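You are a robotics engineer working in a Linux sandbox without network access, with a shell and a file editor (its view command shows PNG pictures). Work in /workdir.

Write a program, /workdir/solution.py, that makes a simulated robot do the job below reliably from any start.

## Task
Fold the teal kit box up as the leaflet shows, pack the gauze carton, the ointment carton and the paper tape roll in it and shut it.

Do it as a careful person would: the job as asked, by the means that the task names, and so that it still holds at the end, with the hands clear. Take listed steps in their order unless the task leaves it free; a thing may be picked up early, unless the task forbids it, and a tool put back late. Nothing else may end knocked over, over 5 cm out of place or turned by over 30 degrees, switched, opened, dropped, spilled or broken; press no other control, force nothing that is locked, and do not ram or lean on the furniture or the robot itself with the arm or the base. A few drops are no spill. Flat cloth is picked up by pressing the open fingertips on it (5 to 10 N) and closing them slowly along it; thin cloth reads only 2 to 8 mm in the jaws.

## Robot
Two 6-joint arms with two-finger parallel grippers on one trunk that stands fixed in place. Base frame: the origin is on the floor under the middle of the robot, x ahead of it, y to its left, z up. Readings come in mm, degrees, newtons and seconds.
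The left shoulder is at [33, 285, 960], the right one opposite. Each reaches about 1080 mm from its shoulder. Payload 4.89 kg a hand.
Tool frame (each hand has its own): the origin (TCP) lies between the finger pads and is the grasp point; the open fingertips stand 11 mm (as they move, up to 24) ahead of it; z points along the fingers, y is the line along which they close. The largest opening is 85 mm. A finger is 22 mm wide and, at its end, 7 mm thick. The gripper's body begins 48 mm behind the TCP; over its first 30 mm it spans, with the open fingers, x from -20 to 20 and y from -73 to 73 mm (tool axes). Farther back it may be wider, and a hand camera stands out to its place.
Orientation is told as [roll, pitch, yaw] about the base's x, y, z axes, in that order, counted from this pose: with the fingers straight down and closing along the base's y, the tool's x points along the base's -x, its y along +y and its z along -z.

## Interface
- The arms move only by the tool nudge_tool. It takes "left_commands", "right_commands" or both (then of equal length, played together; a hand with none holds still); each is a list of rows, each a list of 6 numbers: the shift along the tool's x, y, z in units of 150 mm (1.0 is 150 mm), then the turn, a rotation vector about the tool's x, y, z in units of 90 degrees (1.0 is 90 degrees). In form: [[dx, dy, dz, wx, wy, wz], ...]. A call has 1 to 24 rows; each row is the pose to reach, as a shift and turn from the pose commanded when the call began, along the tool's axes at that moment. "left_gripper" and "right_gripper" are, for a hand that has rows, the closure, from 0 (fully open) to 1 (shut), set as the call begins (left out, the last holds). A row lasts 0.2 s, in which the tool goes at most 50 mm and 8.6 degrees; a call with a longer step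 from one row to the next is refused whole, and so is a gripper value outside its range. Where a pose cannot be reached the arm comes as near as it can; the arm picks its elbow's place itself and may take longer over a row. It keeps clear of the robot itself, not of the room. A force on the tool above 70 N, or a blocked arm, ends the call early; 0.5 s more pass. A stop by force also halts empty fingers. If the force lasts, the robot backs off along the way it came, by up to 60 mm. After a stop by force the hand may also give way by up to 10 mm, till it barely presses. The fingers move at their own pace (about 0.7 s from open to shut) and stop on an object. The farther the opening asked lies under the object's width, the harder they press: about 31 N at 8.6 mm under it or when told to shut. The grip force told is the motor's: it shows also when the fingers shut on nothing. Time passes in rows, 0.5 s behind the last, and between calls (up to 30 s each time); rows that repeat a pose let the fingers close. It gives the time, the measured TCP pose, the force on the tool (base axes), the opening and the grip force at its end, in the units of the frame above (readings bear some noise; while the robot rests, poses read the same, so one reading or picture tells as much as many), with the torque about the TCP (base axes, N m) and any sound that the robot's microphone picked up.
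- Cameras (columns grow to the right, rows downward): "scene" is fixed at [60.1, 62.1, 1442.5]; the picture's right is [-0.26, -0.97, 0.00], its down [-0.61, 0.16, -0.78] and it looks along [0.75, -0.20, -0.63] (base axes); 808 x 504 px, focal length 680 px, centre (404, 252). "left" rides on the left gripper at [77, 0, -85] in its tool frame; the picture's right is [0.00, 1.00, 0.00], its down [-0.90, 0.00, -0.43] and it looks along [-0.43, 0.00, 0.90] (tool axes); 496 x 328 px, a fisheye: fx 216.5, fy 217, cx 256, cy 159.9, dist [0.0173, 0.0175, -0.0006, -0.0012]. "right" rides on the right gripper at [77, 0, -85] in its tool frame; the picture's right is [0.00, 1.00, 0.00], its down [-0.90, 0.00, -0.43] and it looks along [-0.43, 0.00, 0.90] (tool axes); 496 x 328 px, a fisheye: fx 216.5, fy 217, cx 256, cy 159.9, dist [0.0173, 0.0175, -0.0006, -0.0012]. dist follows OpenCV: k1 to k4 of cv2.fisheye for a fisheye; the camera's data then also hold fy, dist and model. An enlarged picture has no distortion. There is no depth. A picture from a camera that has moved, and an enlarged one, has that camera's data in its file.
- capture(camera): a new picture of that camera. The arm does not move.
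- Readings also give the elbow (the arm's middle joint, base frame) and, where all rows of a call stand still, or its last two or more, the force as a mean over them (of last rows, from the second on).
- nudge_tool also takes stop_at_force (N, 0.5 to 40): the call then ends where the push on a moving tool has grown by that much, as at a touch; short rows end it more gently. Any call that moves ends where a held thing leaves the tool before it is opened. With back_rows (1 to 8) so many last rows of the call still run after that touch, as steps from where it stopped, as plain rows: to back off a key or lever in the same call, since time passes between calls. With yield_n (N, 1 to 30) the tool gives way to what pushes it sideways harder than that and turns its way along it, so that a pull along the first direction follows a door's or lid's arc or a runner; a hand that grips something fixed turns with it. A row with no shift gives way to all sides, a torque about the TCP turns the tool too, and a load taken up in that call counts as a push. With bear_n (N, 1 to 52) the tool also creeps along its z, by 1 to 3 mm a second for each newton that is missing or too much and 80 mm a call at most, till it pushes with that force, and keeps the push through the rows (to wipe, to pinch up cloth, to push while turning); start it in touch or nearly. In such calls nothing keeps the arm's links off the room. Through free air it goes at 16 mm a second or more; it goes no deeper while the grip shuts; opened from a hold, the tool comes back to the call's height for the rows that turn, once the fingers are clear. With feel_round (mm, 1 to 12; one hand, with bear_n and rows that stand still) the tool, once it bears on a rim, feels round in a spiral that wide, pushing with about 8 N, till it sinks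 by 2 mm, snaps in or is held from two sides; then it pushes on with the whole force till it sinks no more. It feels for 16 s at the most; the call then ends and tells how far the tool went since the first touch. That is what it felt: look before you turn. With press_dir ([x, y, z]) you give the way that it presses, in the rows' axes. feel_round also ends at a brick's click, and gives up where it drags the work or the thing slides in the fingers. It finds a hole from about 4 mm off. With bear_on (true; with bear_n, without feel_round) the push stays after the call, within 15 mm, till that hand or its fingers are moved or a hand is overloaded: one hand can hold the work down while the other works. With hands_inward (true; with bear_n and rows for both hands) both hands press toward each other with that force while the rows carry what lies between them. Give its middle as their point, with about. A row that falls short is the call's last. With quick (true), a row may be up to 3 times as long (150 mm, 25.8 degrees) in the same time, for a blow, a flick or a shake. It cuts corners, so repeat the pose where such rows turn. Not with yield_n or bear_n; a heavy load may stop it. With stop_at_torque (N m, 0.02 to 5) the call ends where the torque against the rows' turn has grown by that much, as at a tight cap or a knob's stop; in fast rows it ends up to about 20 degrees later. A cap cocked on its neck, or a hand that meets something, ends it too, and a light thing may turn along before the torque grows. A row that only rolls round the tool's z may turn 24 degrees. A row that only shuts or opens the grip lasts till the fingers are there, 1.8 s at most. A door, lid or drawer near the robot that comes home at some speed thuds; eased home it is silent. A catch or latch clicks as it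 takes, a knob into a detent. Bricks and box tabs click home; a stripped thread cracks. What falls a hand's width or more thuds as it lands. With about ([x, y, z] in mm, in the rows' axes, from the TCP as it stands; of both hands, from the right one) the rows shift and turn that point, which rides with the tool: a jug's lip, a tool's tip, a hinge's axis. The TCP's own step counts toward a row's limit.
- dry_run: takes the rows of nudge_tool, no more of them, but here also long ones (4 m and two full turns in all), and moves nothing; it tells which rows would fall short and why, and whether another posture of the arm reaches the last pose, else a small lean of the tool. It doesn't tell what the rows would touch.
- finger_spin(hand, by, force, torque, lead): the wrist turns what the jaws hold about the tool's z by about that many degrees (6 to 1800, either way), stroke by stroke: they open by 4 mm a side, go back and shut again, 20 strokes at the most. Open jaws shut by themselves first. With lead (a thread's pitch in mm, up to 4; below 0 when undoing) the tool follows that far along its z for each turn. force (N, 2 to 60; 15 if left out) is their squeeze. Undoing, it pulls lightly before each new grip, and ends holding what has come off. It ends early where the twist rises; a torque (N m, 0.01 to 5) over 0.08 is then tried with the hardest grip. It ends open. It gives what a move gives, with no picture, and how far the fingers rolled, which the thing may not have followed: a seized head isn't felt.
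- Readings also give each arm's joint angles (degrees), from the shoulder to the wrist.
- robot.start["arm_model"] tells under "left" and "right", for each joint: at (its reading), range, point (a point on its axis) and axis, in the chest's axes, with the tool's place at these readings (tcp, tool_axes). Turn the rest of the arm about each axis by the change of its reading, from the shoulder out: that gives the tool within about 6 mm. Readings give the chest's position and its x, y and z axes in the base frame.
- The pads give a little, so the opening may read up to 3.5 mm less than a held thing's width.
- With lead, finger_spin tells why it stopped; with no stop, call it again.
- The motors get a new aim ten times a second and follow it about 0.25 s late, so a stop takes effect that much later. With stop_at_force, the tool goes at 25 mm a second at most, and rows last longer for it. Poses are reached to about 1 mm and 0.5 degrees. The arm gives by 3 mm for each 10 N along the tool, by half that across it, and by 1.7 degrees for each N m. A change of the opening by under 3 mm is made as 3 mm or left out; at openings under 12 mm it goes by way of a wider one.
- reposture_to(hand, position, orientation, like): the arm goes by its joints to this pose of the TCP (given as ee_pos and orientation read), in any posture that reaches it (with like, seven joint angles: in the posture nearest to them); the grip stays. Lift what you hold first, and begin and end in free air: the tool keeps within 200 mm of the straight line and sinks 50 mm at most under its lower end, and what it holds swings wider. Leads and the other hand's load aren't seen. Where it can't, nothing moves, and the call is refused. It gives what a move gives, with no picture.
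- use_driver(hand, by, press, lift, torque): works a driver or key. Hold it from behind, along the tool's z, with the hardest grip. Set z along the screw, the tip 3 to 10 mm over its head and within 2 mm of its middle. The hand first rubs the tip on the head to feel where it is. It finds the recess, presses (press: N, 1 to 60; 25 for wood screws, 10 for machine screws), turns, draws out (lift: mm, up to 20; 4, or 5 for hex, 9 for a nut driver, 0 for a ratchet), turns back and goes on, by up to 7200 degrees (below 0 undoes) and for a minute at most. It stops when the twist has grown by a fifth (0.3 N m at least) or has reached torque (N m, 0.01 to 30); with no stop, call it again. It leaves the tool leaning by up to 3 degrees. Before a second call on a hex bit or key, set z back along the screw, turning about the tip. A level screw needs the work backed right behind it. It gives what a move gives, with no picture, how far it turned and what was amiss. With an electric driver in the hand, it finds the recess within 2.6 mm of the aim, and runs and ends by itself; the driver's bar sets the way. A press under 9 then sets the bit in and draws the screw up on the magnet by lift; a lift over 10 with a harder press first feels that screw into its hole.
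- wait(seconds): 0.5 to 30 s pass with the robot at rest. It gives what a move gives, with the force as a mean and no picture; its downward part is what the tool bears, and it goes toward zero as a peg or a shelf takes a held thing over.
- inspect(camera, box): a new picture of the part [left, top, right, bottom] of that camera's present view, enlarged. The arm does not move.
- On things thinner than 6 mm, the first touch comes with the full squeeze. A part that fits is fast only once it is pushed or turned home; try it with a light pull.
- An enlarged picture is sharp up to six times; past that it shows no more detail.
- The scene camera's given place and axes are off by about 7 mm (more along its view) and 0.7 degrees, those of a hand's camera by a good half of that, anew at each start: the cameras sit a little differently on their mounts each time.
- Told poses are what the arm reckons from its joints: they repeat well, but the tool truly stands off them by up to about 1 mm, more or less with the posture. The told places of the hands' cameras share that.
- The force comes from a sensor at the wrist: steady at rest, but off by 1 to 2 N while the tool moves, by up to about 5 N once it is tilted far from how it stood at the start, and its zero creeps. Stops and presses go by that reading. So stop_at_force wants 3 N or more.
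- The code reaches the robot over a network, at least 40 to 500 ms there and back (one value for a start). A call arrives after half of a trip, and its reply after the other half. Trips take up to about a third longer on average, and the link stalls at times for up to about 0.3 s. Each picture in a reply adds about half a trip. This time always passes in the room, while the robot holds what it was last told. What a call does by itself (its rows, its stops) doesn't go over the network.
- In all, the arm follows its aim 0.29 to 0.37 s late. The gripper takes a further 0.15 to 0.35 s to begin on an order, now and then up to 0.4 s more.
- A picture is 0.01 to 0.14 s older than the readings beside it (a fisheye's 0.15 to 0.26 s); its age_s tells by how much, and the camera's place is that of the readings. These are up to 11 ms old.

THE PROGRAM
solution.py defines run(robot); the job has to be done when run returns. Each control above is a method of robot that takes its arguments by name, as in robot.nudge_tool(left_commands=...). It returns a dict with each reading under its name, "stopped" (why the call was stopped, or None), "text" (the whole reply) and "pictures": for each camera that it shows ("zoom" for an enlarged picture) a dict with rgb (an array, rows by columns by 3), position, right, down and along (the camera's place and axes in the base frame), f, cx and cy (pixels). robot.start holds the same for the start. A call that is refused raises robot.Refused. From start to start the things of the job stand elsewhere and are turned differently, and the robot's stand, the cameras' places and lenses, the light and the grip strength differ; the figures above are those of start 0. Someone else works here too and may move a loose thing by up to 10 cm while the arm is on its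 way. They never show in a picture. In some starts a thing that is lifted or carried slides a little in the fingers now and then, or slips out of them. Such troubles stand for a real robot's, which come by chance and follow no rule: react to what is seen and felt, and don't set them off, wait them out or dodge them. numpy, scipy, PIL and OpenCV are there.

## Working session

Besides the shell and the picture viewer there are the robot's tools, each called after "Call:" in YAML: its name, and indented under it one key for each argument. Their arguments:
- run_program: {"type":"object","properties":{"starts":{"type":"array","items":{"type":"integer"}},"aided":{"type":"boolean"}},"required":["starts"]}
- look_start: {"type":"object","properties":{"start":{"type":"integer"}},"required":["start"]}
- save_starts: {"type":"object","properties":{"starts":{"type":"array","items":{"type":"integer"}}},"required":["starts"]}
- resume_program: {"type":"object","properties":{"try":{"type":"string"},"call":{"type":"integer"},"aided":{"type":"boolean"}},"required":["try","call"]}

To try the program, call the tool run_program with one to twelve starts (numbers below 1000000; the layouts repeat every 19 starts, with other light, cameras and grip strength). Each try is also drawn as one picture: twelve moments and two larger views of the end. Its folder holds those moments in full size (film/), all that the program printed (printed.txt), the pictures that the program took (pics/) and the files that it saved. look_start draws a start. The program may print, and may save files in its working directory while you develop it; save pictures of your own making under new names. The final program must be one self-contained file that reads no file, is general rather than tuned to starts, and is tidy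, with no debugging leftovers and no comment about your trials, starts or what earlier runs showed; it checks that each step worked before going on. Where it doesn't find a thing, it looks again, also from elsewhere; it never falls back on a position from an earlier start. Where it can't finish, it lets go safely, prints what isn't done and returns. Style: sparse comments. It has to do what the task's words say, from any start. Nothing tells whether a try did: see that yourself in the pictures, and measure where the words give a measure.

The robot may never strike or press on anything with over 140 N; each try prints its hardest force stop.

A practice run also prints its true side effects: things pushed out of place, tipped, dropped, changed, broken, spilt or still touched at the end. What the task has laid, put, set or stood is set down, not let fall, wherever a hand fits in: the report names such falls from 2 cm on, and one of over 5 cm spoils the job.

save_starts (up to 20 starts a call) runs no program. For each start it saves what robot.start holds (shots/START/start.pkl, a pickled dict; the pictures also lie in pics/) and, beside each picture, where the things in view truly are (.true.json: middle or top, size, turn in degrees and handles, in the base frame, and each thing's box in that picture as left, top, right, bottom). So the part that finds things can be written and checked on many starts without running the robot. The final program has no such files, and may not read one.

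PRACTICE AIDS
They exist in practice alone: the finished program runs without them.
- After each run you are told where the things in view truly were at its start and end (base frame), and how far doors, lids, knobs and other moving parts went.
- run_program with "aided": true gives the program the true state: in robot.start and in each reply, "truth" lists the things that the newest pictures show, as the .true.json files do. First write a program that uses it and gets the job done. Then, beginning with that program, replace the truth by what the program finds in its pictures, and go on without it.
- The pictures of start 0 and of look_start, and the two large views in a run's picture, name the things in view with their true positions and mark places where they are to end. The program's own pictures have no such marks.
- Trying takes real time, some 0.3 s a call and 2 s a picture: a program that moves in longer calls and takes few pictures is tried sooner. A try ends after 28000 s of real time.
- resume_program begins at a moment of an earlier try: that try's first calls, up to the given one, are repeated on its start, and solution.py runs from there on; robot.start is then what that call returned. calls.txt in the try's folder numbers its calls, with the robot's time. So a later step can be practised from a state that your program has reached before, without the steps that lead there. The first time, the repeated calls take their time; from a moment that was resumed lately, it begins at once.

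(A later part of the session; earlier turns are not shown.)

Call:
run_program:
  starts: [57,77,60,61,63,46,48,49,50,51,55,56]
  aided: true

```text
start 57: the program ran to its end; ended at 1172 s after 484 calls; force stops 0; side effects: none; picture: runs/064_start57/film.png
truly, at the start (base frame, mm): teal kit box middle [728.0, -20.0, 741.0], turned -131.0 degrees; gauze carton middle [924.0, -357.0, 751.0], turned -38.0 degrees; teal kit box inside top [730.0, -21.0, 743.0], turned -131.0 degrees; ointment carton middle [1105.0, -297.0, 750.0], turned 153.0 degrees; paper tape roll middle [734.0, 243.0, 749.0], turned -72.0 degrees; teal kit box inner wall middle [613.0, 79.0, 741.0], turned to 0.0 degrees (shut 90.0, open 0.0); teal kit box wall top middle [633.0, 62.0, 741.0], turned to -0.0 degrees (shut 90.0, open 0.0); teal kit box front wall middle [654.0, 44.0, 741.0], turned to -0.0 degrees (shut 90.0, open 0.0); teal kit box left front ear middle [728.0, 132.0, 741.0], turned to -0.0 degrees (shut 90.0, open 0.0); teal kit box right back ear middle [727.0, -172.0, 741.0], turned to 0.0 degrees (shut 90.0, open 0.0); teal kit box right front ear middle [577.0, -43.0, 741.0], turned to -0.0 degrees (shut 90.0, open 0.0); teal kit box right lid wing middle [807.0, -227.0, 741.0], turned to 0.0 degrees (shut 90.0, open 0.0); teal kit box right side middle [653.0, -108.0, 741.0], turned to 0.0 degrees (shut 90.0, open 0.0); teal kit box left side middle [804.0, 67.0, 741.0], turned to 0.0 degrees (shut 90.0, open 0.0); teal kit box back wall middle [803.0, -84.0, 741.0], turned to -0.0 degrees (shut 90.0, open 0.0); teal kit box lid middle [873.0, -145.0, 741.0], turned to 0.0 degrees (shut 90.0, open 0.0)
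truly, at the end (base frame, mm): teal kit box middle [661.0, 0.0, 741.0], turned -140.0 degrees; gauze carton middle [672.0, 34.0, 754.0], turned -49.0 degrees; teal kit box inside top [663.0, -2.0, 743.0], turned -140.0 degrees; ointment carton middle [701.0, -32.0, 753.0], turned -140.0 degrees; paper tape roll middle [632.0, -13.0, 752.0], turned 146.0 degrees
truly, parts that move: teal kit box inner wall turns from 90 (shut) to 0 (open) degrees: 0 at the start, -0.1 to 109.1 on the way, 95.1 at the end; teal kit box wall top turns from 90 (shut) to 0 (open) degrees: -0 at the start, -0 to 98.6 on the way, 84 at the end; teal kit box front wall turns from 90 (shut) to 0 (open) degrees: -0 at the start, -0 to 90.7 on the way, 89.4 at the end; teal kit box left front ear turns from 90 (shut) to 0 (open) degrees: -0 at the start, -42.5 to 154.1 on the way, 89.6 at the end; teal kit box right back ear turns from 90 (shut) to 0 (open) degrees: 0 at the start, -45.8 to 153.5 on the way, 90.1 at the end; teal kit box right front ear turns from 90 (shut) to 0 (open) degrees: -0 at the start, -45.8 to 156.4 on the way, 89.6 at the end; teal kit box right lid wing turns from 90 (shut) to 0 (open) degrees: 0 at the start, 0 to 160.8 on the way, 96.2 at the end; teal kit box right side turns from 90 (shut) to 0 (open) degrees: 0 at the start, 0 to 150.9 on the way, 90.4 at the end
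The box is folded, packed and shut.

start 77: the program ran to its end; ended at 1197 s after 559 calls; force stops 0; side effects: none; picture: runs/064_start77/film.png
truly, at the start (base frame, mm): teal kit box middle [726.0, -142.0, 741.0], turned 52.0 degrees; gauze carton middle [911.0, -460.0, 751.0], turned 143.0 degrees; teal kit box inside top [725.0, -141.0, 743.0], turned 52.0 degrees; ointment carton middle [1048.0, -430.0, 750.0], turned -166.0 degrees; paper tape roll middle [417.0, 70.0, 749.0], turned 71.0 degrees; teal kit box lid flap middle [507.0, 32.0, 741.0], turned to 0.0 degrees (shut 90.0, open 0.0); teal kit box left side middle [655.0, -232.0, 741.0], turned to 0.0 degrees (shut 90.0, open 0.0); teal kit box right lid wing middle [639.0, 61.0, 741.0], turned to 0.0 degrees (shut 90.0, open 0.0); teal kit box lid middle [576.0, -23.0, 741.0], turned to 0.0 degrees (shut 90.0, open 0.0); teal kit box left back ear middle [578.0, -172.0, 741.0], turned to 0.0 degrees (shut 90.0, open 0.0); teal kit box left front ear middle [733.0, -294.0, 741.0], turned to -0.0 degrees (shut 90.0, open 0.0); teal kit box back wall middle [649.0, -81.0, 741.0], turned to -0.0 degrees (shut 90.0, open 0.0); teal kit box left lid wing middle [509.0, -104.0, 741.0], turned to 0.0 degrees (shut 90.0, open 0.0); teal kit box right back ear middle [721.0, 9.0, 741.0], turned to 0.0 degrees (shut 90.0, open 0.0); teal kit box right side middle [798.0, -51.0, 741.0], turned to 0.0 degrees (shut 90.0, open 0.0)
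truly, at the end (base frame, mm): teal kit box middle [589.0, -68.0, 741.0], turned -139.0 degrees; gauze carton middle [599.0, -35.0, 754.0], turned 41.0 degrees; teal kit box inside top [590.0, -70.0, 743.0], turned -139.0 degrees; ointment carton middle [626.0, -100.0, 753.0], turned -139.0 degrees; paper tape roll middle [560.0, -82.0, 752.0], turned -68.0 degrees
truly, parts that move: teal kit box lid flap turns from 90 (shut) to 0 (open) degrees: 0 at the start, 0 to 109.4 on the way, 87.7 at the end; teal kit box left side turns from 90 (shut) to 0 (open) degrees: 0 at the start, 0 to 152.2 on the way, 91 at the end; teal kit box right lid wing turns from 90 (shut) to 0 (open) degrees: 0 at the start, -0.1 to 165.4 on the way, 98.8 at the end; teal kit box lid turns from 90 (shut) to 0 (open) degrees: 0 at the start, -2.6 to 91.9 on the way, 91.9 at the end; teal kit box left back ear turns from 90 (shut) to 0 (open) degrees: 0 at the start, -50.6 to 156 on the way, 92.6 at the end; teal kit box left front ear turns from 90 (shut) to 0 (open) degrees: -0 at the start, -50.7 to 159.9 on the way, 89.6 at the end; teal kit box back wall turns from 90 (shut) to 0 (open) degrees: -0 at the start, -0.8 to 90.6 on the way, 87.4 at the end; teal kit box left lid wing turns from 90 (shut) to 0 (open) degrees: 0 at the start, 0 to 167.9 on the way, 100.4 at the end
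The box is folded, packed and shut.

start 60: the program ran to its end; ended at 1322 s after 585 calls; force stops 0; side effects: none; picture: runs/064_start60/film.png
truly, at the start (base frame, mm): teal kit box middle [751.0, -277.0, 741.0], turned 50.0 degrees; gauze carton middle [889.0, -529.0, 751.0], turned -103.0 degrees; teal kit box inside top [750.0, -276.0, 743.0], turned 50.0 degrees; ointment carton middle [1030.0, -400.0, 750.0], turned -166.0 degrees; paper tape roll middle [512.0, 142.0, 749.0], turned -93.0 degrees; teal kit box lid flap middle [535.0, -99.0, 741.0], turned to 0.0 degrees (shut 90.0, open 0.0); teal kit box right lid wing middle [668.0, -72.0, 741.0], turned to 0.0 degrees (shut 90.0, open 0.0); teal kit box lid middle [604.0, -155.0, 741.0], turned to 0.0 degrees (shut 90.0, open 0.0); teal kit box right back ear middle [749.0, -126.0, 741.0], turned to 0.0 degrees (shut 90.0, open 0.0); teal kit box left lid wing middle [534.0, -235.0, 741.0], turned to 0.0 degrees (shut 90.0, open 0.0); leaflet middle [862.0, -47.0, 873.0], turned -42.0 degrees; teal kit box back wall middle [675.0, -215.0, 741.0], turned to -0.0 degrees (shut 90.0, open 0.0); teal kit box left side middle [677.0, -366.0, 741.0], turned to 0.0 degrees (shut 90.0, open 0.0); teal kit box left front ear middle [754.0, -430.0, 741.0], turned to -0.0 degrees (shut 90.0, open 0.0); teal kit box left back ear middle [602.0, -304.0, 741.0], turned to 0.0 degrees (shut 90.0, open 0.0); teal kit box right side middle [825.0, -188.0, 741.0], turned to 0.0 degrees (shut 90.0, open 0.0)
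truly, at the end (base frame, mm): teal kit box middle [625.0, -246.0, 741.0], turned -139.0 degrees; gauze carton middle [634.0, -210.0, 754.0], turned -49.0 degrees; teal kit box inside top [626.0, -247.0, 743.0], turned -139.0 degrees; ointment carton middle [660.0, -272.0, 753.0], turned -139.0 degrees; paper tape roll middle [590.0, -264.0, 752.0], turned 99.0 degrees; teal kit box right lid wing middle [563.0, -304.0, 770.0], turned to 95.6 degrees (shut 90.0, open 0.0); teal kit box right side middle [556.0, -306.0, 766.0], turned to 89.3 degrees (shut 90.0, open 0.0)
truly, parts that move: teal kit box lid flap turns from 90 (shut) to 0 (open) degrees: 0 at the start, 0 to 110.6 on the way, 88.4 at the end; teal kit box right lid wing turns from 90 (shut) to 0 (open) degrees: 0 at the start, 0 to 160.5 on the way, 95.6 at the end; teal kit box lid turns from 90 (shut) to 0 (open) degrees: 0 at the start, -2.7 to 91.7 on the way, 91.7 at the end; teal kit box right back ear turns from 90 (shut) to 0 (open) degrees: 0 at the start, -24.3 to 152.5 on the way, 89.5 at the end; teal kit box left lid wing turns from 90 (shut) to 0 (open) degrees: 0 at the start, 0 to 160.8 on the way, 96.1 at the end; teal kit box back wall turns from 90 (shut) to 0 (open) degrees: -0 at the start, -0.3 to 90.5 on the way, 89.2 at the end; teal kit box left side turns from 90 (shut) to 0 (open) degrees: 0 at the start, 0 to 150.3 on the way, 90 at the end; teal kit box left front ear turns from 90 (shut) to 0 (open) degrees: -0 at the start, -43.3 to 159.6 on the way, 89.6 at the end
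The box is folded, packed and shut.

start 61: the program ran to its end; ended at 1116 s after 550 calls; force stops 0; side effects: none; picture: runs/064_start61/film.png
truly, at the start (base frame, mm): teal kit box middle [702.0, -166.0, 741.0], turned -154.0 degrees; gauze carton middle [1035.0, -276.0, 751.0], turned -159.0 degrees; teal kit box inside top [703.0, -167.0, 743.0], turned -154.0 degrees; ointment carton middle [946.0, -488.0, 750.0], turned -118.0 degrees; paper tape roll middle [535.0, 17.0, 749.0], turned -116.0 degrees; teal kit box inner wall middle [635.0, -28.0, 741.0], turned to -0.0 degrees (shut 90.0, open 0.0); teal kit box right lid wing middle [693.0, -386.0, 741.0], turned to 0.0 degrees (shut 90.0, open 0.0); teal kit box wall top middle [647.0, -53.0, 741.0], turned to -0.0 degrees (shut 90.0, open 0.0); teal kit box left front ear middle [762.0, -25.0, 741.0], turned to -0.0 degrees (shut 90.0, open 0.0); teal kit box right back ear middle [641.0, -304.0, 741.0], turned to 0.0 degrees (shut 90.0, open 0.0); teal kit box front wall middle [659.0, -77.0, 741.0], turned to -0.0 degrees (shut 90.0, open 0.0); teal kit box lid middle [786.0, -337.0, 741.0], turned to -0.0 degrees (shut 90.0, open 0.0); teal kit box lid flap middle [825.0, -417.0, 741.0], turned to 0.0 degrees (shut 90.0, open 0.0); leaflet middle [961.0, 16.0, 873.0], turned -45.0 degrees; teal kit box back wall middle [745.0, -254.0, 741.0], turned to -0.0 degrees (shut 90.0, open 0.0); teal kit box right side middle [598.0, -216.0, 741.0], turned to 0.0 degrees (shut 90.0, open 0.0)
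truly, at the end (base frame, mm): teal kit box middle [577.0, -53.0, 741.0], turned -140.0 degrees; gauze carton middle [588.0, -21.0, 754.0], turned -50.0 degrees; teal kit box inside top [578.0, -55.0, 743.0], turned -140.0 degrees; ointment carton middle [616.0, -86.0, 753.0], turned 40.0 degrees; paper tape roll middle [549.0, -66.0, 752.0], turned 105.0 degrees
truly, parts that move: teal kit box inner wall turns from 90 (shut) to 0 (open) degrees: -0 at the start, -0 to 109.7 on the way, 95.7 at the end; teal kit box right lid wing turns from 90 (shut) to 0 (open) degrees: 0 at the start, 0 to 160.5 on the way, 95.9 at the end; teal kit box wall top turns from 90 (shut) to 0 (open) degrees: -0 at the start, -0 to 98.6 on the way, 83.4 at the end; teal kit box left front ear turns from 90 (shut) to 0 (open) degrees: -0 at the start, -23.3 to 155.2 on the way, 89.6 at the end; teal kit box right back ear turns from 90 (shut) to 0 (open) degrees: 0 at the start, -45.4 to 153.6 on the way, 89.9 at the end; teal kit box front wall turns from 90 (shut) to 0 (open) degrees: -0 at the start, -0 to 90.7 on the way, 89.4 at the end; teal kit box lid turns from 90 (shut) to 0 (open) degrees: -0 at the start, -2.7 to 93.6 on the way, 93.6 at the end; teal kit box lid flap turns from 90 (shut) to 0 (open) degrees: 0 at the start, 0 to 103.8 on the way, 86.1 at the end
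The box is folded, packed and shut.

start 63: the program ran to its end; ended at 1166 s after 536 calls; force stops 0; side effects: none; picture: runs/064_start63/film.png
truly, at the start (base frame, mm): teal kit box middle [658.0, 308.0, 741.0], turned -110.0 degrees; gauze carton middle [1040.0, 215.0, 751.0], turned 32.0 degrees; teal kit box inside top [660.0, 307.0, 743.0], turned -110.0 degrees; ointment carton middle [1008.0, 353.0, 750.0], turned 58.0 degrees; paper tape roll middle [430.0, 224.0, 749.0], turned -3.0 degrees; teal kit box left front ear middle [605.0, 451.0, 741.0], turned to -0.0 degrees (shut 90.0, open 0.0); teal kit box inner wall middle [515.0, 361.0, 741.0], turned to 0.0 degrees (shut 90.0, open 0.0); teal kit box wall top middle [541.0, 351.0, 741.0], turned to -0.0 degrees (shut 90.0, open 0.0); teal kit box front wall middle [566.0, 342.0, 741.0], turned to -0.0 degrees (shut 90.0, open 0.0); leaflet middle [749.0, 594.0, 873.0], turned 1.0 degrees; teal kit box left side middle [699.0, 416.0, 741.0], turned to 0.0 degrees (shut 90.0, open 0.0); teal kit box right side middle [618.0, 199.0, 741.0], turned to 0.0 degrees (shut 90.0, open 0.0); teal kit box right back ear middle [710.0, 165.0, 741.0], turned to 0.0 degrees (shut 90.0, open 0.0); teal kit box right front ear middle [525.0, 234.0, 741.0], turned to -0.0 degrees (shut 90.0, open 0.0); teal kit box left back ear middle [790.0, 382.0, 741.0], turned to 0.0 degrees (shut 90.0, open 0.0); teal kit box right lid wing middle [804.0, 141.0, 741.0], turned to 0.0 degrees (shut 90.0, open 0.0)
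truly, at the end (base frame, mm): teal kit box middle [562.0, 267.0, 741.0], turned -96.0 degrees; gauze carton middle [545.0, 297.0, 754.0], turned -2.0 degrees; teal kit box inside top [563.0, 266.0, 743.0], turned -96.0 degrees; ointment carton middle [608.0, 270.0, 753.0], turned 84.0 degrees; paper tape roll middle [542.0, 237.0, 752.0], turned -169.0 degrees; teal kit box wall top middle [491.0, 274.0, 790.0], turned to 85.7 degrees (shut 90.0, open 0.0); teal kit box lid flap middle [499.0, 273.0, 771.0], turned to 87.4 degrees (shut 90.0, open 0.0); teal kit box front wall middle [488.0, 274.0, 766.0], turned to 89.4 degrees (shut 90.0, open 0.0); teal kit box inner wall middle [495.0, 273.0, 766.0], turned to 93.5 degrees (shut 90.0, open 0.0); teal kit box left lid wing middle [574.0, 352.0, 772.0], turned to 91.8 degrees (shut 90.0, open 0.0); teal kit box lid middle [569.0, 266.0, 790.0], turned to 92.2 degrees (shut 90.0, open 0.0); teal kit box left side middle [571.0, 358.0, 766.0], turned to 90.0 degrees (shut 90.0, open 0.0)
truly, parts that move: teal kit box left front ear turns from 90 (shut) to 0 (open) degrees: -0 at the start, -41.3 to 152.6 on the way, 89.6 at the end; teal kit box inner wall turns from 90 (shut) to 0 (open) degrees: 0 at the start, 0 to 109 on the way, 93.5 at the end; teal kit box wall top turns from 90 (shut) to 0 (open) degrees: -0 at the start, -0 to 98.5 on the way, 85.7 at the end; teal kit box front wall turns from 90 (shut) to 0 (open) degrees: -0 at the start, -0 to 90.7 on the way, 89.4 at the end; teal kit box left side turns from 90 (shut) to 0 (open) degrees: 0 at the start, 0 to 149.8 on the way, 90 at the end; teal kit box right side turns from 90 (shut) to 0 (open) degrees: 0 at the start, 0 to 151.4 on the way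, 90.6 at the end; teal kit box right back ear turns from 90 (shut) to 0 (open) degrees: 0 at the start, -47.6 to 154.9 on the way, 90.8 at the end; teal kit box right front ear turns from 90 (shut) to 0 (open) degrees: -0 at the start, -47.7 to 158.6 on the way, 89.6 at the end
The box is folded, packed and shut.

start 46: the program ran to its end; ended at 1171 s after 539 calls; force stops 0; side effects: none; picture: runs/064_start46/film.png
truly, at the start (base frame, mm): teal kit box middle [763.0, -186.0, 741.0], turned -126.0 degrees; gauze carton middle [871.0, -464.0, 751.0], turned 9.0 degrees; teal kit box inside top [764.0, -187.0, 743.0], turned -126.0 degrees; ointment carton middle [1028.0, -454.0, 750.0], turned 164.0 degrees; paper tape roll middle [563.0, 143.0, 749.0], turned 117.0 degrees; teal kit box right front ear middle [614.0, -222.0, 741.0], turned to -0.0 degrees (shut 90.0, open 0.0); teal kit box right side middle [695.0, -281.0, 741.0], turned to 0.0 degrees (shut 90.0, open 0.0); teal kit box right back ear middle [775.0, -337.0, 741.0], turned to 0.0 degrees (shut 90.0, open 0.0); teal kit box inner wall middle [638.0, -98.0, 741.0], turned to 0.0 degrees (shut 90.0, open 0.0); teal kit box wall top middle [660.0, -113.0, 741.0], turned to -0.0 degrees (shut 90.0, open 0.0); teal kit box left front ear middle [748.0, -34.0, 741.0], turned to -0.0 degrees (shut 90.0, open 0.0); teal kit box front wall middle [683.0, -129.0, 741.0], turned to -0.0 degrees (shut 90.0, open 0.0); teal kit box right lid wing middle [860.0, -385.0, 741.0], turned to 0.0 degrees (shut 90.0, open 0.0)
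truly, at the end (base frame, mm): teal kit box middle [573.0, -55.0, 741.0], turned -140.0 degrees; gauze carton middle [586.0, -21.0, 754.0], turned -49.0 degrees; teal kit box inside top [575.0, -56.0, 743.0], turned -140.0 degrees; ointment carton middle [601.0, -97.0, 753.0], turned 40.0 degrees; paper tape roll middle [543.0, -69.0, 752.0], turned 158.0 degrees
truly, parts that move: teal kit box right front ear turns from 90 (shut) to 0 (open) degrees: -0 at the start, -45.4 to 152.8 on the way, 89.6 at the end; teal kit box right side turns from 90 (shut) to 0 (open) degrees: 0 at the start, 0 to 150.8 on the way, 90.2 at the end; teal kit box right back ear turns from 90 (shut) to 0 (open) degrees: 0 at the start, -45.3 to 153.2 on the way, 89.7 at the end; teal kit box inner wall turns from 90 (shut) to 0 (open) degrees: 0 at the start, -0.1 to 108.5 on the way, 94.6 at the end; teal kit box wall top turns from 90 (shut) to 0 (open) degrees: -0 at the start, -0 to 98.5 on the way, 84.5 at the end; teal kit box left front ear turns from 90 (shut) to 0 (open) degrees: -0 at the start, -38.6 to 154.7 on the way, 89.6 at the end; teal kit box front wall turns from 90 (shut) to 0 (open) degrees: -0 at the start, -0 to 90.6 on the way, 89.4 at the end; teal kit box right lid wing turns from 90 (shut) to 0 (open) degrees: 0 at the start, -0.2 to 164.2 on the way, 98.1 at the end
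The box is folded, packed and shut.

start 48: the program ran to its end; ended at 1060 s after 493 calls; force stops 0; side effects: none; picture: runs/064_start48/film.png
truly, at the start (base frame, mm): teal kit box middle [741.0, -39.0, 741.0], turned -121.0 degrees; gauze carton middle [941.0, -324.0, 751.0], turned -172.0 degrees; teal kit box inside top [743.0, -39.0, 743.0], turned -121.0 degrees; ointment carton middle [1051.0, -279.0, 750.0], turned -91.0 degrees; paper tape roll middle [619.0, 198.0, 749.0], turned -60.0 degrees; teal kit box inner wall middle [611.0, 41.0, 741.0], turned to 0.0 degrees (shut 90.0, open 0.0); teal kit box wall top middle [634.0, 27.0, 741.0], turned to -0.0 degrees (shut 90.0, open 0.0); teal kit box left front ear middle [716.0, 112.0, 741.0], turned to -0.0 degrees (shut 90.0, open 0.0); teal kit box front wall middle [658.0, 13.0, 741.0], turned to -0.0 degrees (shut 90.0, open 0.0); teal kit box right front ear middle [596.0, -85.0, 741.0], turned to -0.0 degrees (shut 90.0, open 0.0); teal kit box left side middle [802.0, 60.0, 741.0], turned to 0.0 degrees (shut 90.0, open 0.0); teal kit box right back ear middle [765.0, -188.0, 741.0], turned to 0.0 degrees (shut 90.0, open 0.0); teal kit box right side middle [681.0, -137.0, 741.0], turned to 0.0 degrees (shut 90.0, open 0.0); teal kit box right lid wing middle [853.0, -229.0, 741.0], turned to 0.0 degrees (shut 90.0, open 0.0)
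truly, at the end (base frame, mm): teal kit box middle [676.0, -15.0, 741.0], turned -140.0 degrees; gauze carton middle [687.0, 20.0, 754.0], turned -49.0 degrees; teal kit box inside top [677.0, -16.0, 743.0], turned -140.0 degrees; ointment carton middle [701.0, -57.0, 753.0], turned 40.0 degrees; paper tape roll middle [645.0, -30.0, 752.0], turned -19.0 degrees
truly, parts that move: teal kit box inner wall turns from 90 (shut) to 0 (open) degrees: 0 at the start, -0.1 to 109 on the way, 95.3 at the end; teal kit box wall top turns from 90 (shut) to 0 (open) degrees: -0 at the start, -0 to 98.6 on the way, 83.8 at the end; teal kit box left front ear turns from 90 (shut) to 0 (open) degrees: -0 at the start, -39.9 to 155.6 on the way, 89.6 at the end; teal kit box front wall turns from 90 (shut) to 0 (open) degrees: -0 at the start, -0 to 90.6 on the way, 89.4 at the end; teal kit box right front ear turns from 90 (shut) to 0 (open) degrees: -0 at the start, -47.2 to 155.5 on the way, 89.6 at the end; teal kit box left side turns from 90 (shut) to 0 (open) degrees: 0 at the start, 0 to 149.5 on the way, 90.2 at the end; teal kit box right back ear turns from 90 (shut) to 0 (open) degrees: 0 at the start, -47.1 to 154.5 on the way, 90.7 at the end; teal kit box right side turns from 90 (shut) to 0 (open) degrees: 0 at the start, 0 to 151.3 on the way, 90.4 at the end
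The box is folded, packed and shut.

start 49: the program ran to its end; ended at 1113 s after 510 calls; force stops 0; side effects: none; picture: runs/064_start49/film.png
truly, at the start (base frame, mm): teal kit box middle [676.0, -82.0, 741.0], turned -139.0 degrees; gauze carton middle [1066.0, -436.0, 751.0], turned 68.0 degrees; teal kit box inside top [678.0, -84.0, 743.0], turned -139.0 degrees; ointment carton middle [950.0, -343.0, 750.0], turned -176.0 degrees; paper tape roll middle [559.0, 224.0, 749.0], turned 135.0 degrees; teal kit box right lid wing middle [724.0, -298.0, 741.0], turned to 0.0 degrees (shut 90.0, open 0.0); teal kit box left front ear middle [698.0, 69.0, 741.0], turned to -0.0 degrees (shut 90.0, open 0.0); teal kit box right back ear middle [653.0, -232.0, 741.0], turned to 0.0 degrees (shut 90.0, open 0.0); teal kit box inner wall middle [576.0, 33.0, 741.0], turned to 0.0 degrees (shut 90.0, open 0.0); teal kit box lid middle [802.0, -227.0, 741.0], turned to 0.0 degrees (shut 90.0, open 0.0); teal kit box lid flap middle [860.0, -294.0, 741.0], turned to 0.0 degrees (shut 90.0, open 0.0); teal kit box wall top middle [594.0, 13.0, 741.0], turned to -0.0 degrees (shut 90.0, open 0.0); teal kit box left side middle [764.0, -7.0, 741.0], turned to 0.0 degrees (shut 90.0, open 0.0); teal kit box front wall middle [612.0, -8.0, 741.0], turned to -0.0 degrees (shut 90.0, open 0.0); leaflet middle [940.0, 34.0, 873.0], turned -45.0 degrees; teal kit box right side middle [589.0, -158.0, 741.0], turned to 0.0 degrees (shut 90.0, open 0.0)
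truly, at the end (base frame, mm): teal kit box middle [576.0, -52.0, 741.0], turned -141.0 degrees; gauze carton middle [585.0, -19.0, 754.0], turned -140.0 degrees; teal kit box inside top [577.0, -53.0, 743.0], turned -141.0 degrees; ointment carton middle [613.0, -85.0, 753.0], turned -140.0 degrees; paper tape roll middle [546.0, -64.0, 752.0], turned -6.0 degrees
truly, parts that move: teal kit box right lid wing turns from 90 (shut) to 0 (open) degrees: 0 at the start, 0 to 158.3 on the way, 94.5 at the end; teal kit box left front ear turns from 90 (shut) to 0 (open) degrees: -0 at the start, -27.9 to 152.6 on the way, 89.6 at the end; teal kit box right back ear turns from 90 (shut) to 0 (open) degrees: 0 at the start, -37.9 to 154.8 on the way, 89.4 at the end; teal kit box inner wall turns from 90 (shut) to 0 (open) degrees: 0 at the start, 0 to 109 on the way, 94.5 at the end; teal kit box lid turns from 90 (shut) to 0 (open) degrees: 0 at the start, -2.6 to 92.5 on the way, 92.5 at the end; teal kit box lid flap turns from 90 (shut) to 0 (open) degrees: 0 at the start, 0 to 104.2 on the way, 87.1 at the end; teal kit box wall top turns from 90 (shut) to 0 (open) degrees: -0 at the start, -0 to 98.5 on the way, 84.7 at the end; teal kit box left side turns from 90 (shut) to 0 (open) degrees: 0 at the start, 0 to 146.4 on the way, 89.3 at the end
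The box is folded, packed and shut.

start 50: the program ran to its end; ended at 1236 s after 563 calls; force stops 0; side effects: none; picture: runs/064_start50/film.png
truly, at the start (base frame, mm): teal kit box middle [641.0, 252.0, 741.0], turned -114.0 degrees; gauze carton middle [1068.0, 381.0, 751.0], turned -3.0 degrees; teal kit box inside top [643.0, 252.0, 743.0], turned -114.0 degrees; ointment carton middle [1007.0, 240.0, 750.0], turned -10.0 degrees; paper tape roll middle [393.0, 419.0, 749.0], turned -30.0 degrees; teal kit box right side middle [594.0, 147.0, 741.0], turned to 0.0 degrees (shut 90.0, open 0.0); teal kit box right back ear middle [683.0, 107.0, 741.0], turned to 0.0 degrees (shut 90.0, open 0.0); leaflet middle [690.0, 539.0, 873.0], turned 0.0 degrees; teal kit box right front ear middle [503.0, 187.0, 741.0], turned to -0.0 degrees (shut 90.0, open 0.0); teal kit box right lid wing middle [776.0, 77.0, 741.0], turned to 0.0 degrees (shut 90.0, open 0.0); teal kit box inner wall middle [502.0, 314.0, 741.0], turned to -0.0 degrees (shut 90.0, open 0.0); teal kit box left front ear middle [597.0, 398.0, 741.0], turned to -0.0 degrees (shut 90.0, open 0.0); teal kit box wall top middle [526.0, 303.0, 741.0], turned to -0.0 degrees (shut 90.0, open 0.0); teal kit box front wall middle [551.0, 292.0, 741.0], turned to -0.0 degrees (shut 90.0, open 0.0); teal kit box back wall middle [731.0, 212.0, 741.0], turned to -0.0 degrees (shut 90.0, open 0.0); teal kit box lid middle [816.0, 174.0, 741.0], turned to -0.0 degrees (shut 90.0, open 0.0)
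truly, at the end (base frame, mm): teal kit box middle [550.0, 218.0, 741.0], turned -95.0 degrees; teal kit box inside top [552.0, 218.0, 743.0], turned -95.0 degrees; teal kit box wall top middle [479.0, 224.0, 790.0], turned to 85.8 degrees (shut 90.0, open 0.0); teal kit box lid flap middle [487.0, 224.0, 773.0], turned to 88.0 degrees (shut 90.0, open 0.0); teal kit box front wall middle [476.0, 225.0, 766.0], turned to 89.4 degrees (shut 90.0, open 0.0); teal kit box lid middle [557.0, 217.0, 791.0], turned to 91.4 degrees (shut 90.0, open 0.0); teal kit box inner wall middle [483.0, 224.0, 766.0], turned to 93.3 degrees (shut 90.0, open 0.0); teal kit box left side middle [558.0, 310.0, 766.0], turned to 89.3 degrees (shut 90.0, open 0.0); teal kit box right front ear middle [474.0, 162.0, 765.0], turned to 89.6 degrees (shut 90.0, open 0.0)
truly, parts that move: teal kit box right side turns from 90 (shut) to 0 (open) degrees: 0 at the start, 0 to 151 on the way, 90.4 at the end; teal kit box right back ear turns from 90 (shut) to 0 (open) degrees: 0 at the start, -46.1 to 153.2 on the way, 89.6 at the end; teal kit box right front ear turns from 90 (shut) to 0 (open) degrees: -0 at the start, -46.2 to 155.2 on the way, 89.6 at the end; teal kit box right lid wing turns from 90 (shut) to 0 (open) degrees: 0 at the start, 0 to 160 on the way, 95.6 at the end; teal kit box inner wall turns from 90 (shut) to 0 (open) degrees: -0 at the start, -0 to 108.6 on the way, 93.3 at the end; teal kit box left front ear turns from 90 (shut) to 0 (open) degrees: -0 at the start, -24.2 to 153 on the way, 89.6 at the end; teal kit box wall top turns from 90 (shut) to 0 (open) degrees: -0 at the start, -0 to 98.6 on the way, 85.8 at the end; teal kit box front wall turns from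 90 (shut) to 0 (open) degrees: -0 at the start, -0 to 90.7 on the way, 89.4 at the end
The box is folded, packed and shut.

start 51: the program ran to its end; ended at 1156 s after 545 calls; force stops 0; side effects: none; picture: runs/064_start51/film.png
truly, at the start (base frame, mm): teal kit box middle [720.0, -156.0, 741.0], turned -162.0 degrees; gauze carton middle [932.0, -473.0, 751.0], turned 27.0 degrees; teal kit box inside top [720.0, -157.0, 743.0], turned -162.0 degrees; ointment carton middle [1054.0, -425.0, 750.0], turned -90.0 degrees; paper tape roll middle [671.0, 199.0, 749.0], turned -14.0 degrees; teal kit box right lid wing middle [680.0, -373.0, 741.0], turned to 0.0 degrees (shut 90.0, open 0.0); teal kit box right back ear middle [641.0, -285.0, 741.0], turned to 0.0 degrees (shut 90.0, open 0.0); teal kit box inner wall middle [672.0, -11.0, 741.0], turned to -0.0 degrees (shut 90.0, open 0.0); teal kit box lid middle [779.0, -337.0, 741.0], turned to -0.0 degrees (shut 90.0, open 0.0); teal kit box lid flap middle [807.0, -421.0, 741.0], turned to 0.0 degrees (shut 90.0, open 0.0); teal kit box wall top middle [680.0, -36.0, 741.0], turned to -0.0 degrees (shut 90.0, open 0.0); teal kit box right front ear middle [579.0, -97.0, 741.0], turned to -0.0 degrees (shut 90.0, open 0.0); teal kit box back wall middle [750.0, -249.0, 741.0], turned to -0.0 degrees (shut 90.0, open 0.0); teal kit box front wall middle [689.0, -62.0, 741.0], turned to -0.0 degrees (shut 90.0, open 0.0); teal kit box right side middle [610.0, -192.0, 741.0], turned to 0.0 degrees (shut 90.0, open 0.0); teal kit box left lid wing middle [880.0, -307.0, 741.0], turned to 0.0 degrees (shut 90.0, open 0.0)
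truly, at the end (base frame, mm): teal kit box middle [576.0, -53.0, 741.0], turned -140.0 degrees; gauze carton middle [591.0, -22.0, 754.0], turned 131.0 degrees; teal kit box inside top [577.0, -54.0, 743.0], turned -140.0 degrees
truly, parts that move: teal kit box right lid wing turns from 90 (shut) to 0 (open) degrees: 0 at the start, -0.2 to 161.1 on the way, 96.3 at the end; teal kit box right back ear turns from 90 (shut) to 0 (open) degrees: 0 at the start, -47.9 to 153.4 on the way, 90.3 at the end; teal kit box inner wall turns from 90 (shut) to 0 (open) degrees: -0 at the start, -0 to 109.3 on the way, 93.4 at the end; teal kit box lid turns from 90 (shut) to 0 (open) degrees: -0 at the start, -2.6 to 92.8 on the way, 92.8 at the end; teal kit box lid flap turns from 90 (shut) to 0 (open) degrees: 0 at the start, 0 to 109 on the way, 86.8 at the end; teal kit box wall top turns from 90 (shut) to 0 (open) degrees: -0 at the start, -0 to 98.6 on the way, 85.7 at the end; teal kit box right front ear turns from 90 (shut) to 0 (open) degrees: -0 at the start, -47.9 to 153 on the way, 89.6 at the end; teal kit box back wall turns from 90 (shut) to 0 (open) degrees: -0 at the start, -0 to 90.6 on the way, 87.5 at the end
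The box is folded, packed and shut.

start 55: the program ran to its end; ended at 1274 s after 576 calls; force stops 0; side effects: none; picture: runs/064_start55/film.png
truly, at the start (base frame, mm): teal kit box middle [722.0, -195.0, 741.0], turned -123.0 degrees; gauze carton middle [1120.0, -386.0, 751.0], turned -177.0 degrees; teal kit box inside top [723.0, -196.0, 743.0], turned -123.0 degrees; ointment carton middle [955.0, -519.0, 750.0], turned 169.0 degrees; paper tape roll middle [620.0, 247.0, 749.0], turned 79.0 degrees; teal kit box right side middle [658.0, -291.0, 741.0], turned to 0.0 degrees (shut 90.0, open 0.0); teal kit box right front ear middle [575.0, -236.0, 741.0], turned to -0.0 degrees (shut 90.0, open 0.0); teal kit box left front ear middle [702.0, -43.0, 741.0], turned to -0.0 degrees (shut 90.0, open 0.0); teal kit box inner wall middle [594.0, -111.0, 741.0], turned to 0.0 degrees (shut 90.0, open 0.0); teal kit box right back ear middle [740.0, -345.0, 741.0], turned to 0.0 degrees (shut 90.0, open 0.0); teal kit box wall top middle [617.0, -126.0, 741.0], turned to -0.0 degrees (shut 90.0, open 0.0); teal kit box front wall middle [640.0, -141.0, 741.0], turned to -0.0 degrees (shut 90.0, open 0.0); teal kit box right lid wing middle [826.0, -390.0, 741.0], turned to 0.0 degrees (shut 90.0, open 0.0); teal kit box back wall middle [804.0, -249.0, 741.0], turned to -0.0 degrees (shut 90.0, open 0.0); teal kit box left side middle [786.0, -98.0, 741.0], turned to 0.0 degrees (shut 90.0, open 0.0); leaflet middle [929.0, 42.0, 873.0], turned -48.0 degrees
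truly, at the end (base frame, mm): teal kit box middle [554.0, -38.0, 741.0], turned -141.0 degrees; gauze carton middle [565.0, -3.0, 754.0], turned -51.0 degrees; teal kit box inside top [555.0, -40.0, 743.0], turned -141.0 degrees; ointment carton middle [589.0, -67.0, 753.0], turned -141.0 degrees
truly, parts that move: teal kit box right side turns from 90 (shut) to 0 (open) degrees: 0 at the start, 0 to 151.1 on the way, 90.3 at the end; teal kit box right front ear turns from 90 (shut) to 0 (open) degrees: -0 at the start, -46.5 to 152.8 on the way, 89.6 at the end; teal kit box left front ear turns from 90 (shut) to 0 (open) degrees: -0 at the start, -40.6 to 152.7 on the way, 89.6 at the end; teal kit box inner wall turns from 90 (shut) to 0 (open) degrees: 0 at the start, 0 to 108.7 on the way, 94.9 at the end; teal kit box right back ear turns from 90 (shut) to 0 (open) degrees: 0 at the start, -46.4 to 157.1 on the way, 91.1 at the end; teal kit box wall top turns from 90 (shut) to 0 (open) degrees: -0 at the start, -0 to 98.6 on the way, 84.2 at the end; teal kit box front wall turns from 90 (shut) to 0 (open) degrees: -0 at the start, -0 to 90.6 on the way, 89.4 at the end; teal kit box right lid wing turns from 90 (shut) to 0 (open) degrees: 0 at the start, 0 to 162.2 on the way, 96.9 at the end
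Stopped: the lid has come up again. Not done: shutting the box.

start 56: the program ran to its end; ended at 1253 s after 580 calls; force stops 0; side effects: none; picture: runs/064_start56/film.png
truly, at the start (base frame, mm): teal kit box middle [711.0, 257.0, 741.0], turned 118.0 degrees; gauze carton middle [941.0, 173.0, 751.0], turned 136.0 degrees; teal kit box inside top [710.0, 256.0, 743.0], turned 118.0 degrees; ointment carton middle [986.0, 287.0, 750.0], turned -116.0 degrees; paper tape roll middle [323.0, 236.0, 749.0], turned 96.0 degrees; leaflet middle [665.0, 534.0, 873.0], turned -3.0 degrees; teal kit box left lid wing middle [588.0, 74.0, 741.0], turned to 0.0 degrees (shut 90.0, open 0.0); teal kit box left back ear middle [678.0, 109.0, 741.0], turned to 0.0 degrees (shut 90.0, open 0.0); teal kit box lid flap middle [463.0, 127.0, 741.0], turned to 0.0 degrees (shut 90.0, open 0.0); teal kit box lid middle [542.0, 168.0, 741.0], turned to -0.0 degrees (shut 90.0, open 0.0); teal kit box back wall middle [624.0, 212.0, 741.0], turned to -0.0 degrees (shut 90.0, open 0.0); teal kit box left side middle [765.0, 155.0, 741.0], turned to 0.0 degrees (shut 90.0, open 0.0); teal kit box right side middle [658.0, 360.0, 741.0], turned to 0.0 degrees (shut 90.0, open 0.0); teal kit box right front ear middle [746.0, 406.0, 741.0], turned to -0.0 degrees (shut 90.0, open 0.0); teal kit box right back ear middle [571.0, 314.0, 741.0], turned to 0.0 degrees (shut 90.0, open 0.0); teal kit box right lid wing middle [490.0, 260.0, 741.0], turned to 0.0 degrees (shut 90.0, open 0.0)
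truly, at the end (base frame, mm): teal kit box middle [560.0, 217.0, 741.0], turned -96.0 degrees; gauze carton middle [542.0, 250.0, 754.0], turned 175.0 degrees; teal kit box inside top [562.0, 217.0, 743.0], turned -96.0 degrees; ointment carton middle [605.0, 222.0, 753.0], turned -95.0 degrees; paper tape roll middle [532.0, 181.0, 752.0], turned 170.0 degrees; teal kit box wall top middle [489.0, 224.0, 790.0], turned to 84.0 degrees (shut 90.0, open 0.0); teal kit box lid flap middle [497.0, 224.0, 773.0], turned to 88.2 degrees (shut 90.0, open 0.0); teal kit box front wall middle [486.0, 225.0, 766.0], turned to 89.4 degrees (shut 90.0, open 0.0); teal kit box inner wall middle [493.0, 224.0, 767.0], turned to 95.1 degrees (shut 90.0, open 0.0); teal kit box lid middle [567.0, 217.0, 791.0], turned to 91.2 degrees (shut 90.0, open 0.0); teal kit box left lid wing middle [572.0, 301.0, 773.0], turned to 99.2 degrees (shut 90.0, open 0.0); teal kit box left side middle [569.0, 308.0, 766.0], turned to 90.3 degrees (shut 90.0, open 0.0); teal kit box right front ear middle [483.0, 162.0, 766.0], turned to 89.6 degrees (shut 90.0, open 0.0)
truly, parts that move: teal kit box left lid wing turns from 90 (shut) to 0 (open) degrees: 0 at the start, 0 to 165.9 on the way, 99.2 at the end; teal kit box left back ear turns from 90 (shut) to 0 (open) degrees: 0 at the start, -52.5 to 153.4 on the way, 91 at the end; teal kit box lid flap turns from 90 (shut) to 0 (open) degrees: 0 at the start, 0 to 109.9 on the way, 88.2 at the end; teal kit box lid turns from 90 (shut) to 0 (open) degrees: -0 at the start, -2.6 to 91.2 on the way, 91.2 at the end; teal kit box back wall turns from 90 (shut) to 0 (open) degrees: -0 at the start, -0.6 to 90.6 on the way, 87.3 at the end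; teal kit box left side turns from 90 (shut) to 0 (open) degrees: 0 at the start, 0 to 152.8 on the way, 90.3 at the end; teal kit box right side turns from 90 (shut) to 0 (open) degrees: 0 at the start, 0 to 149.5 on the way, 89.9 at the end; teal kit box right front ear turns from 90 (shut) to 0 (open) degrees: -0 at the start, -40.3 to 155.1 on the way, 89.6 at the end
The box is folded, packed and shut.
```

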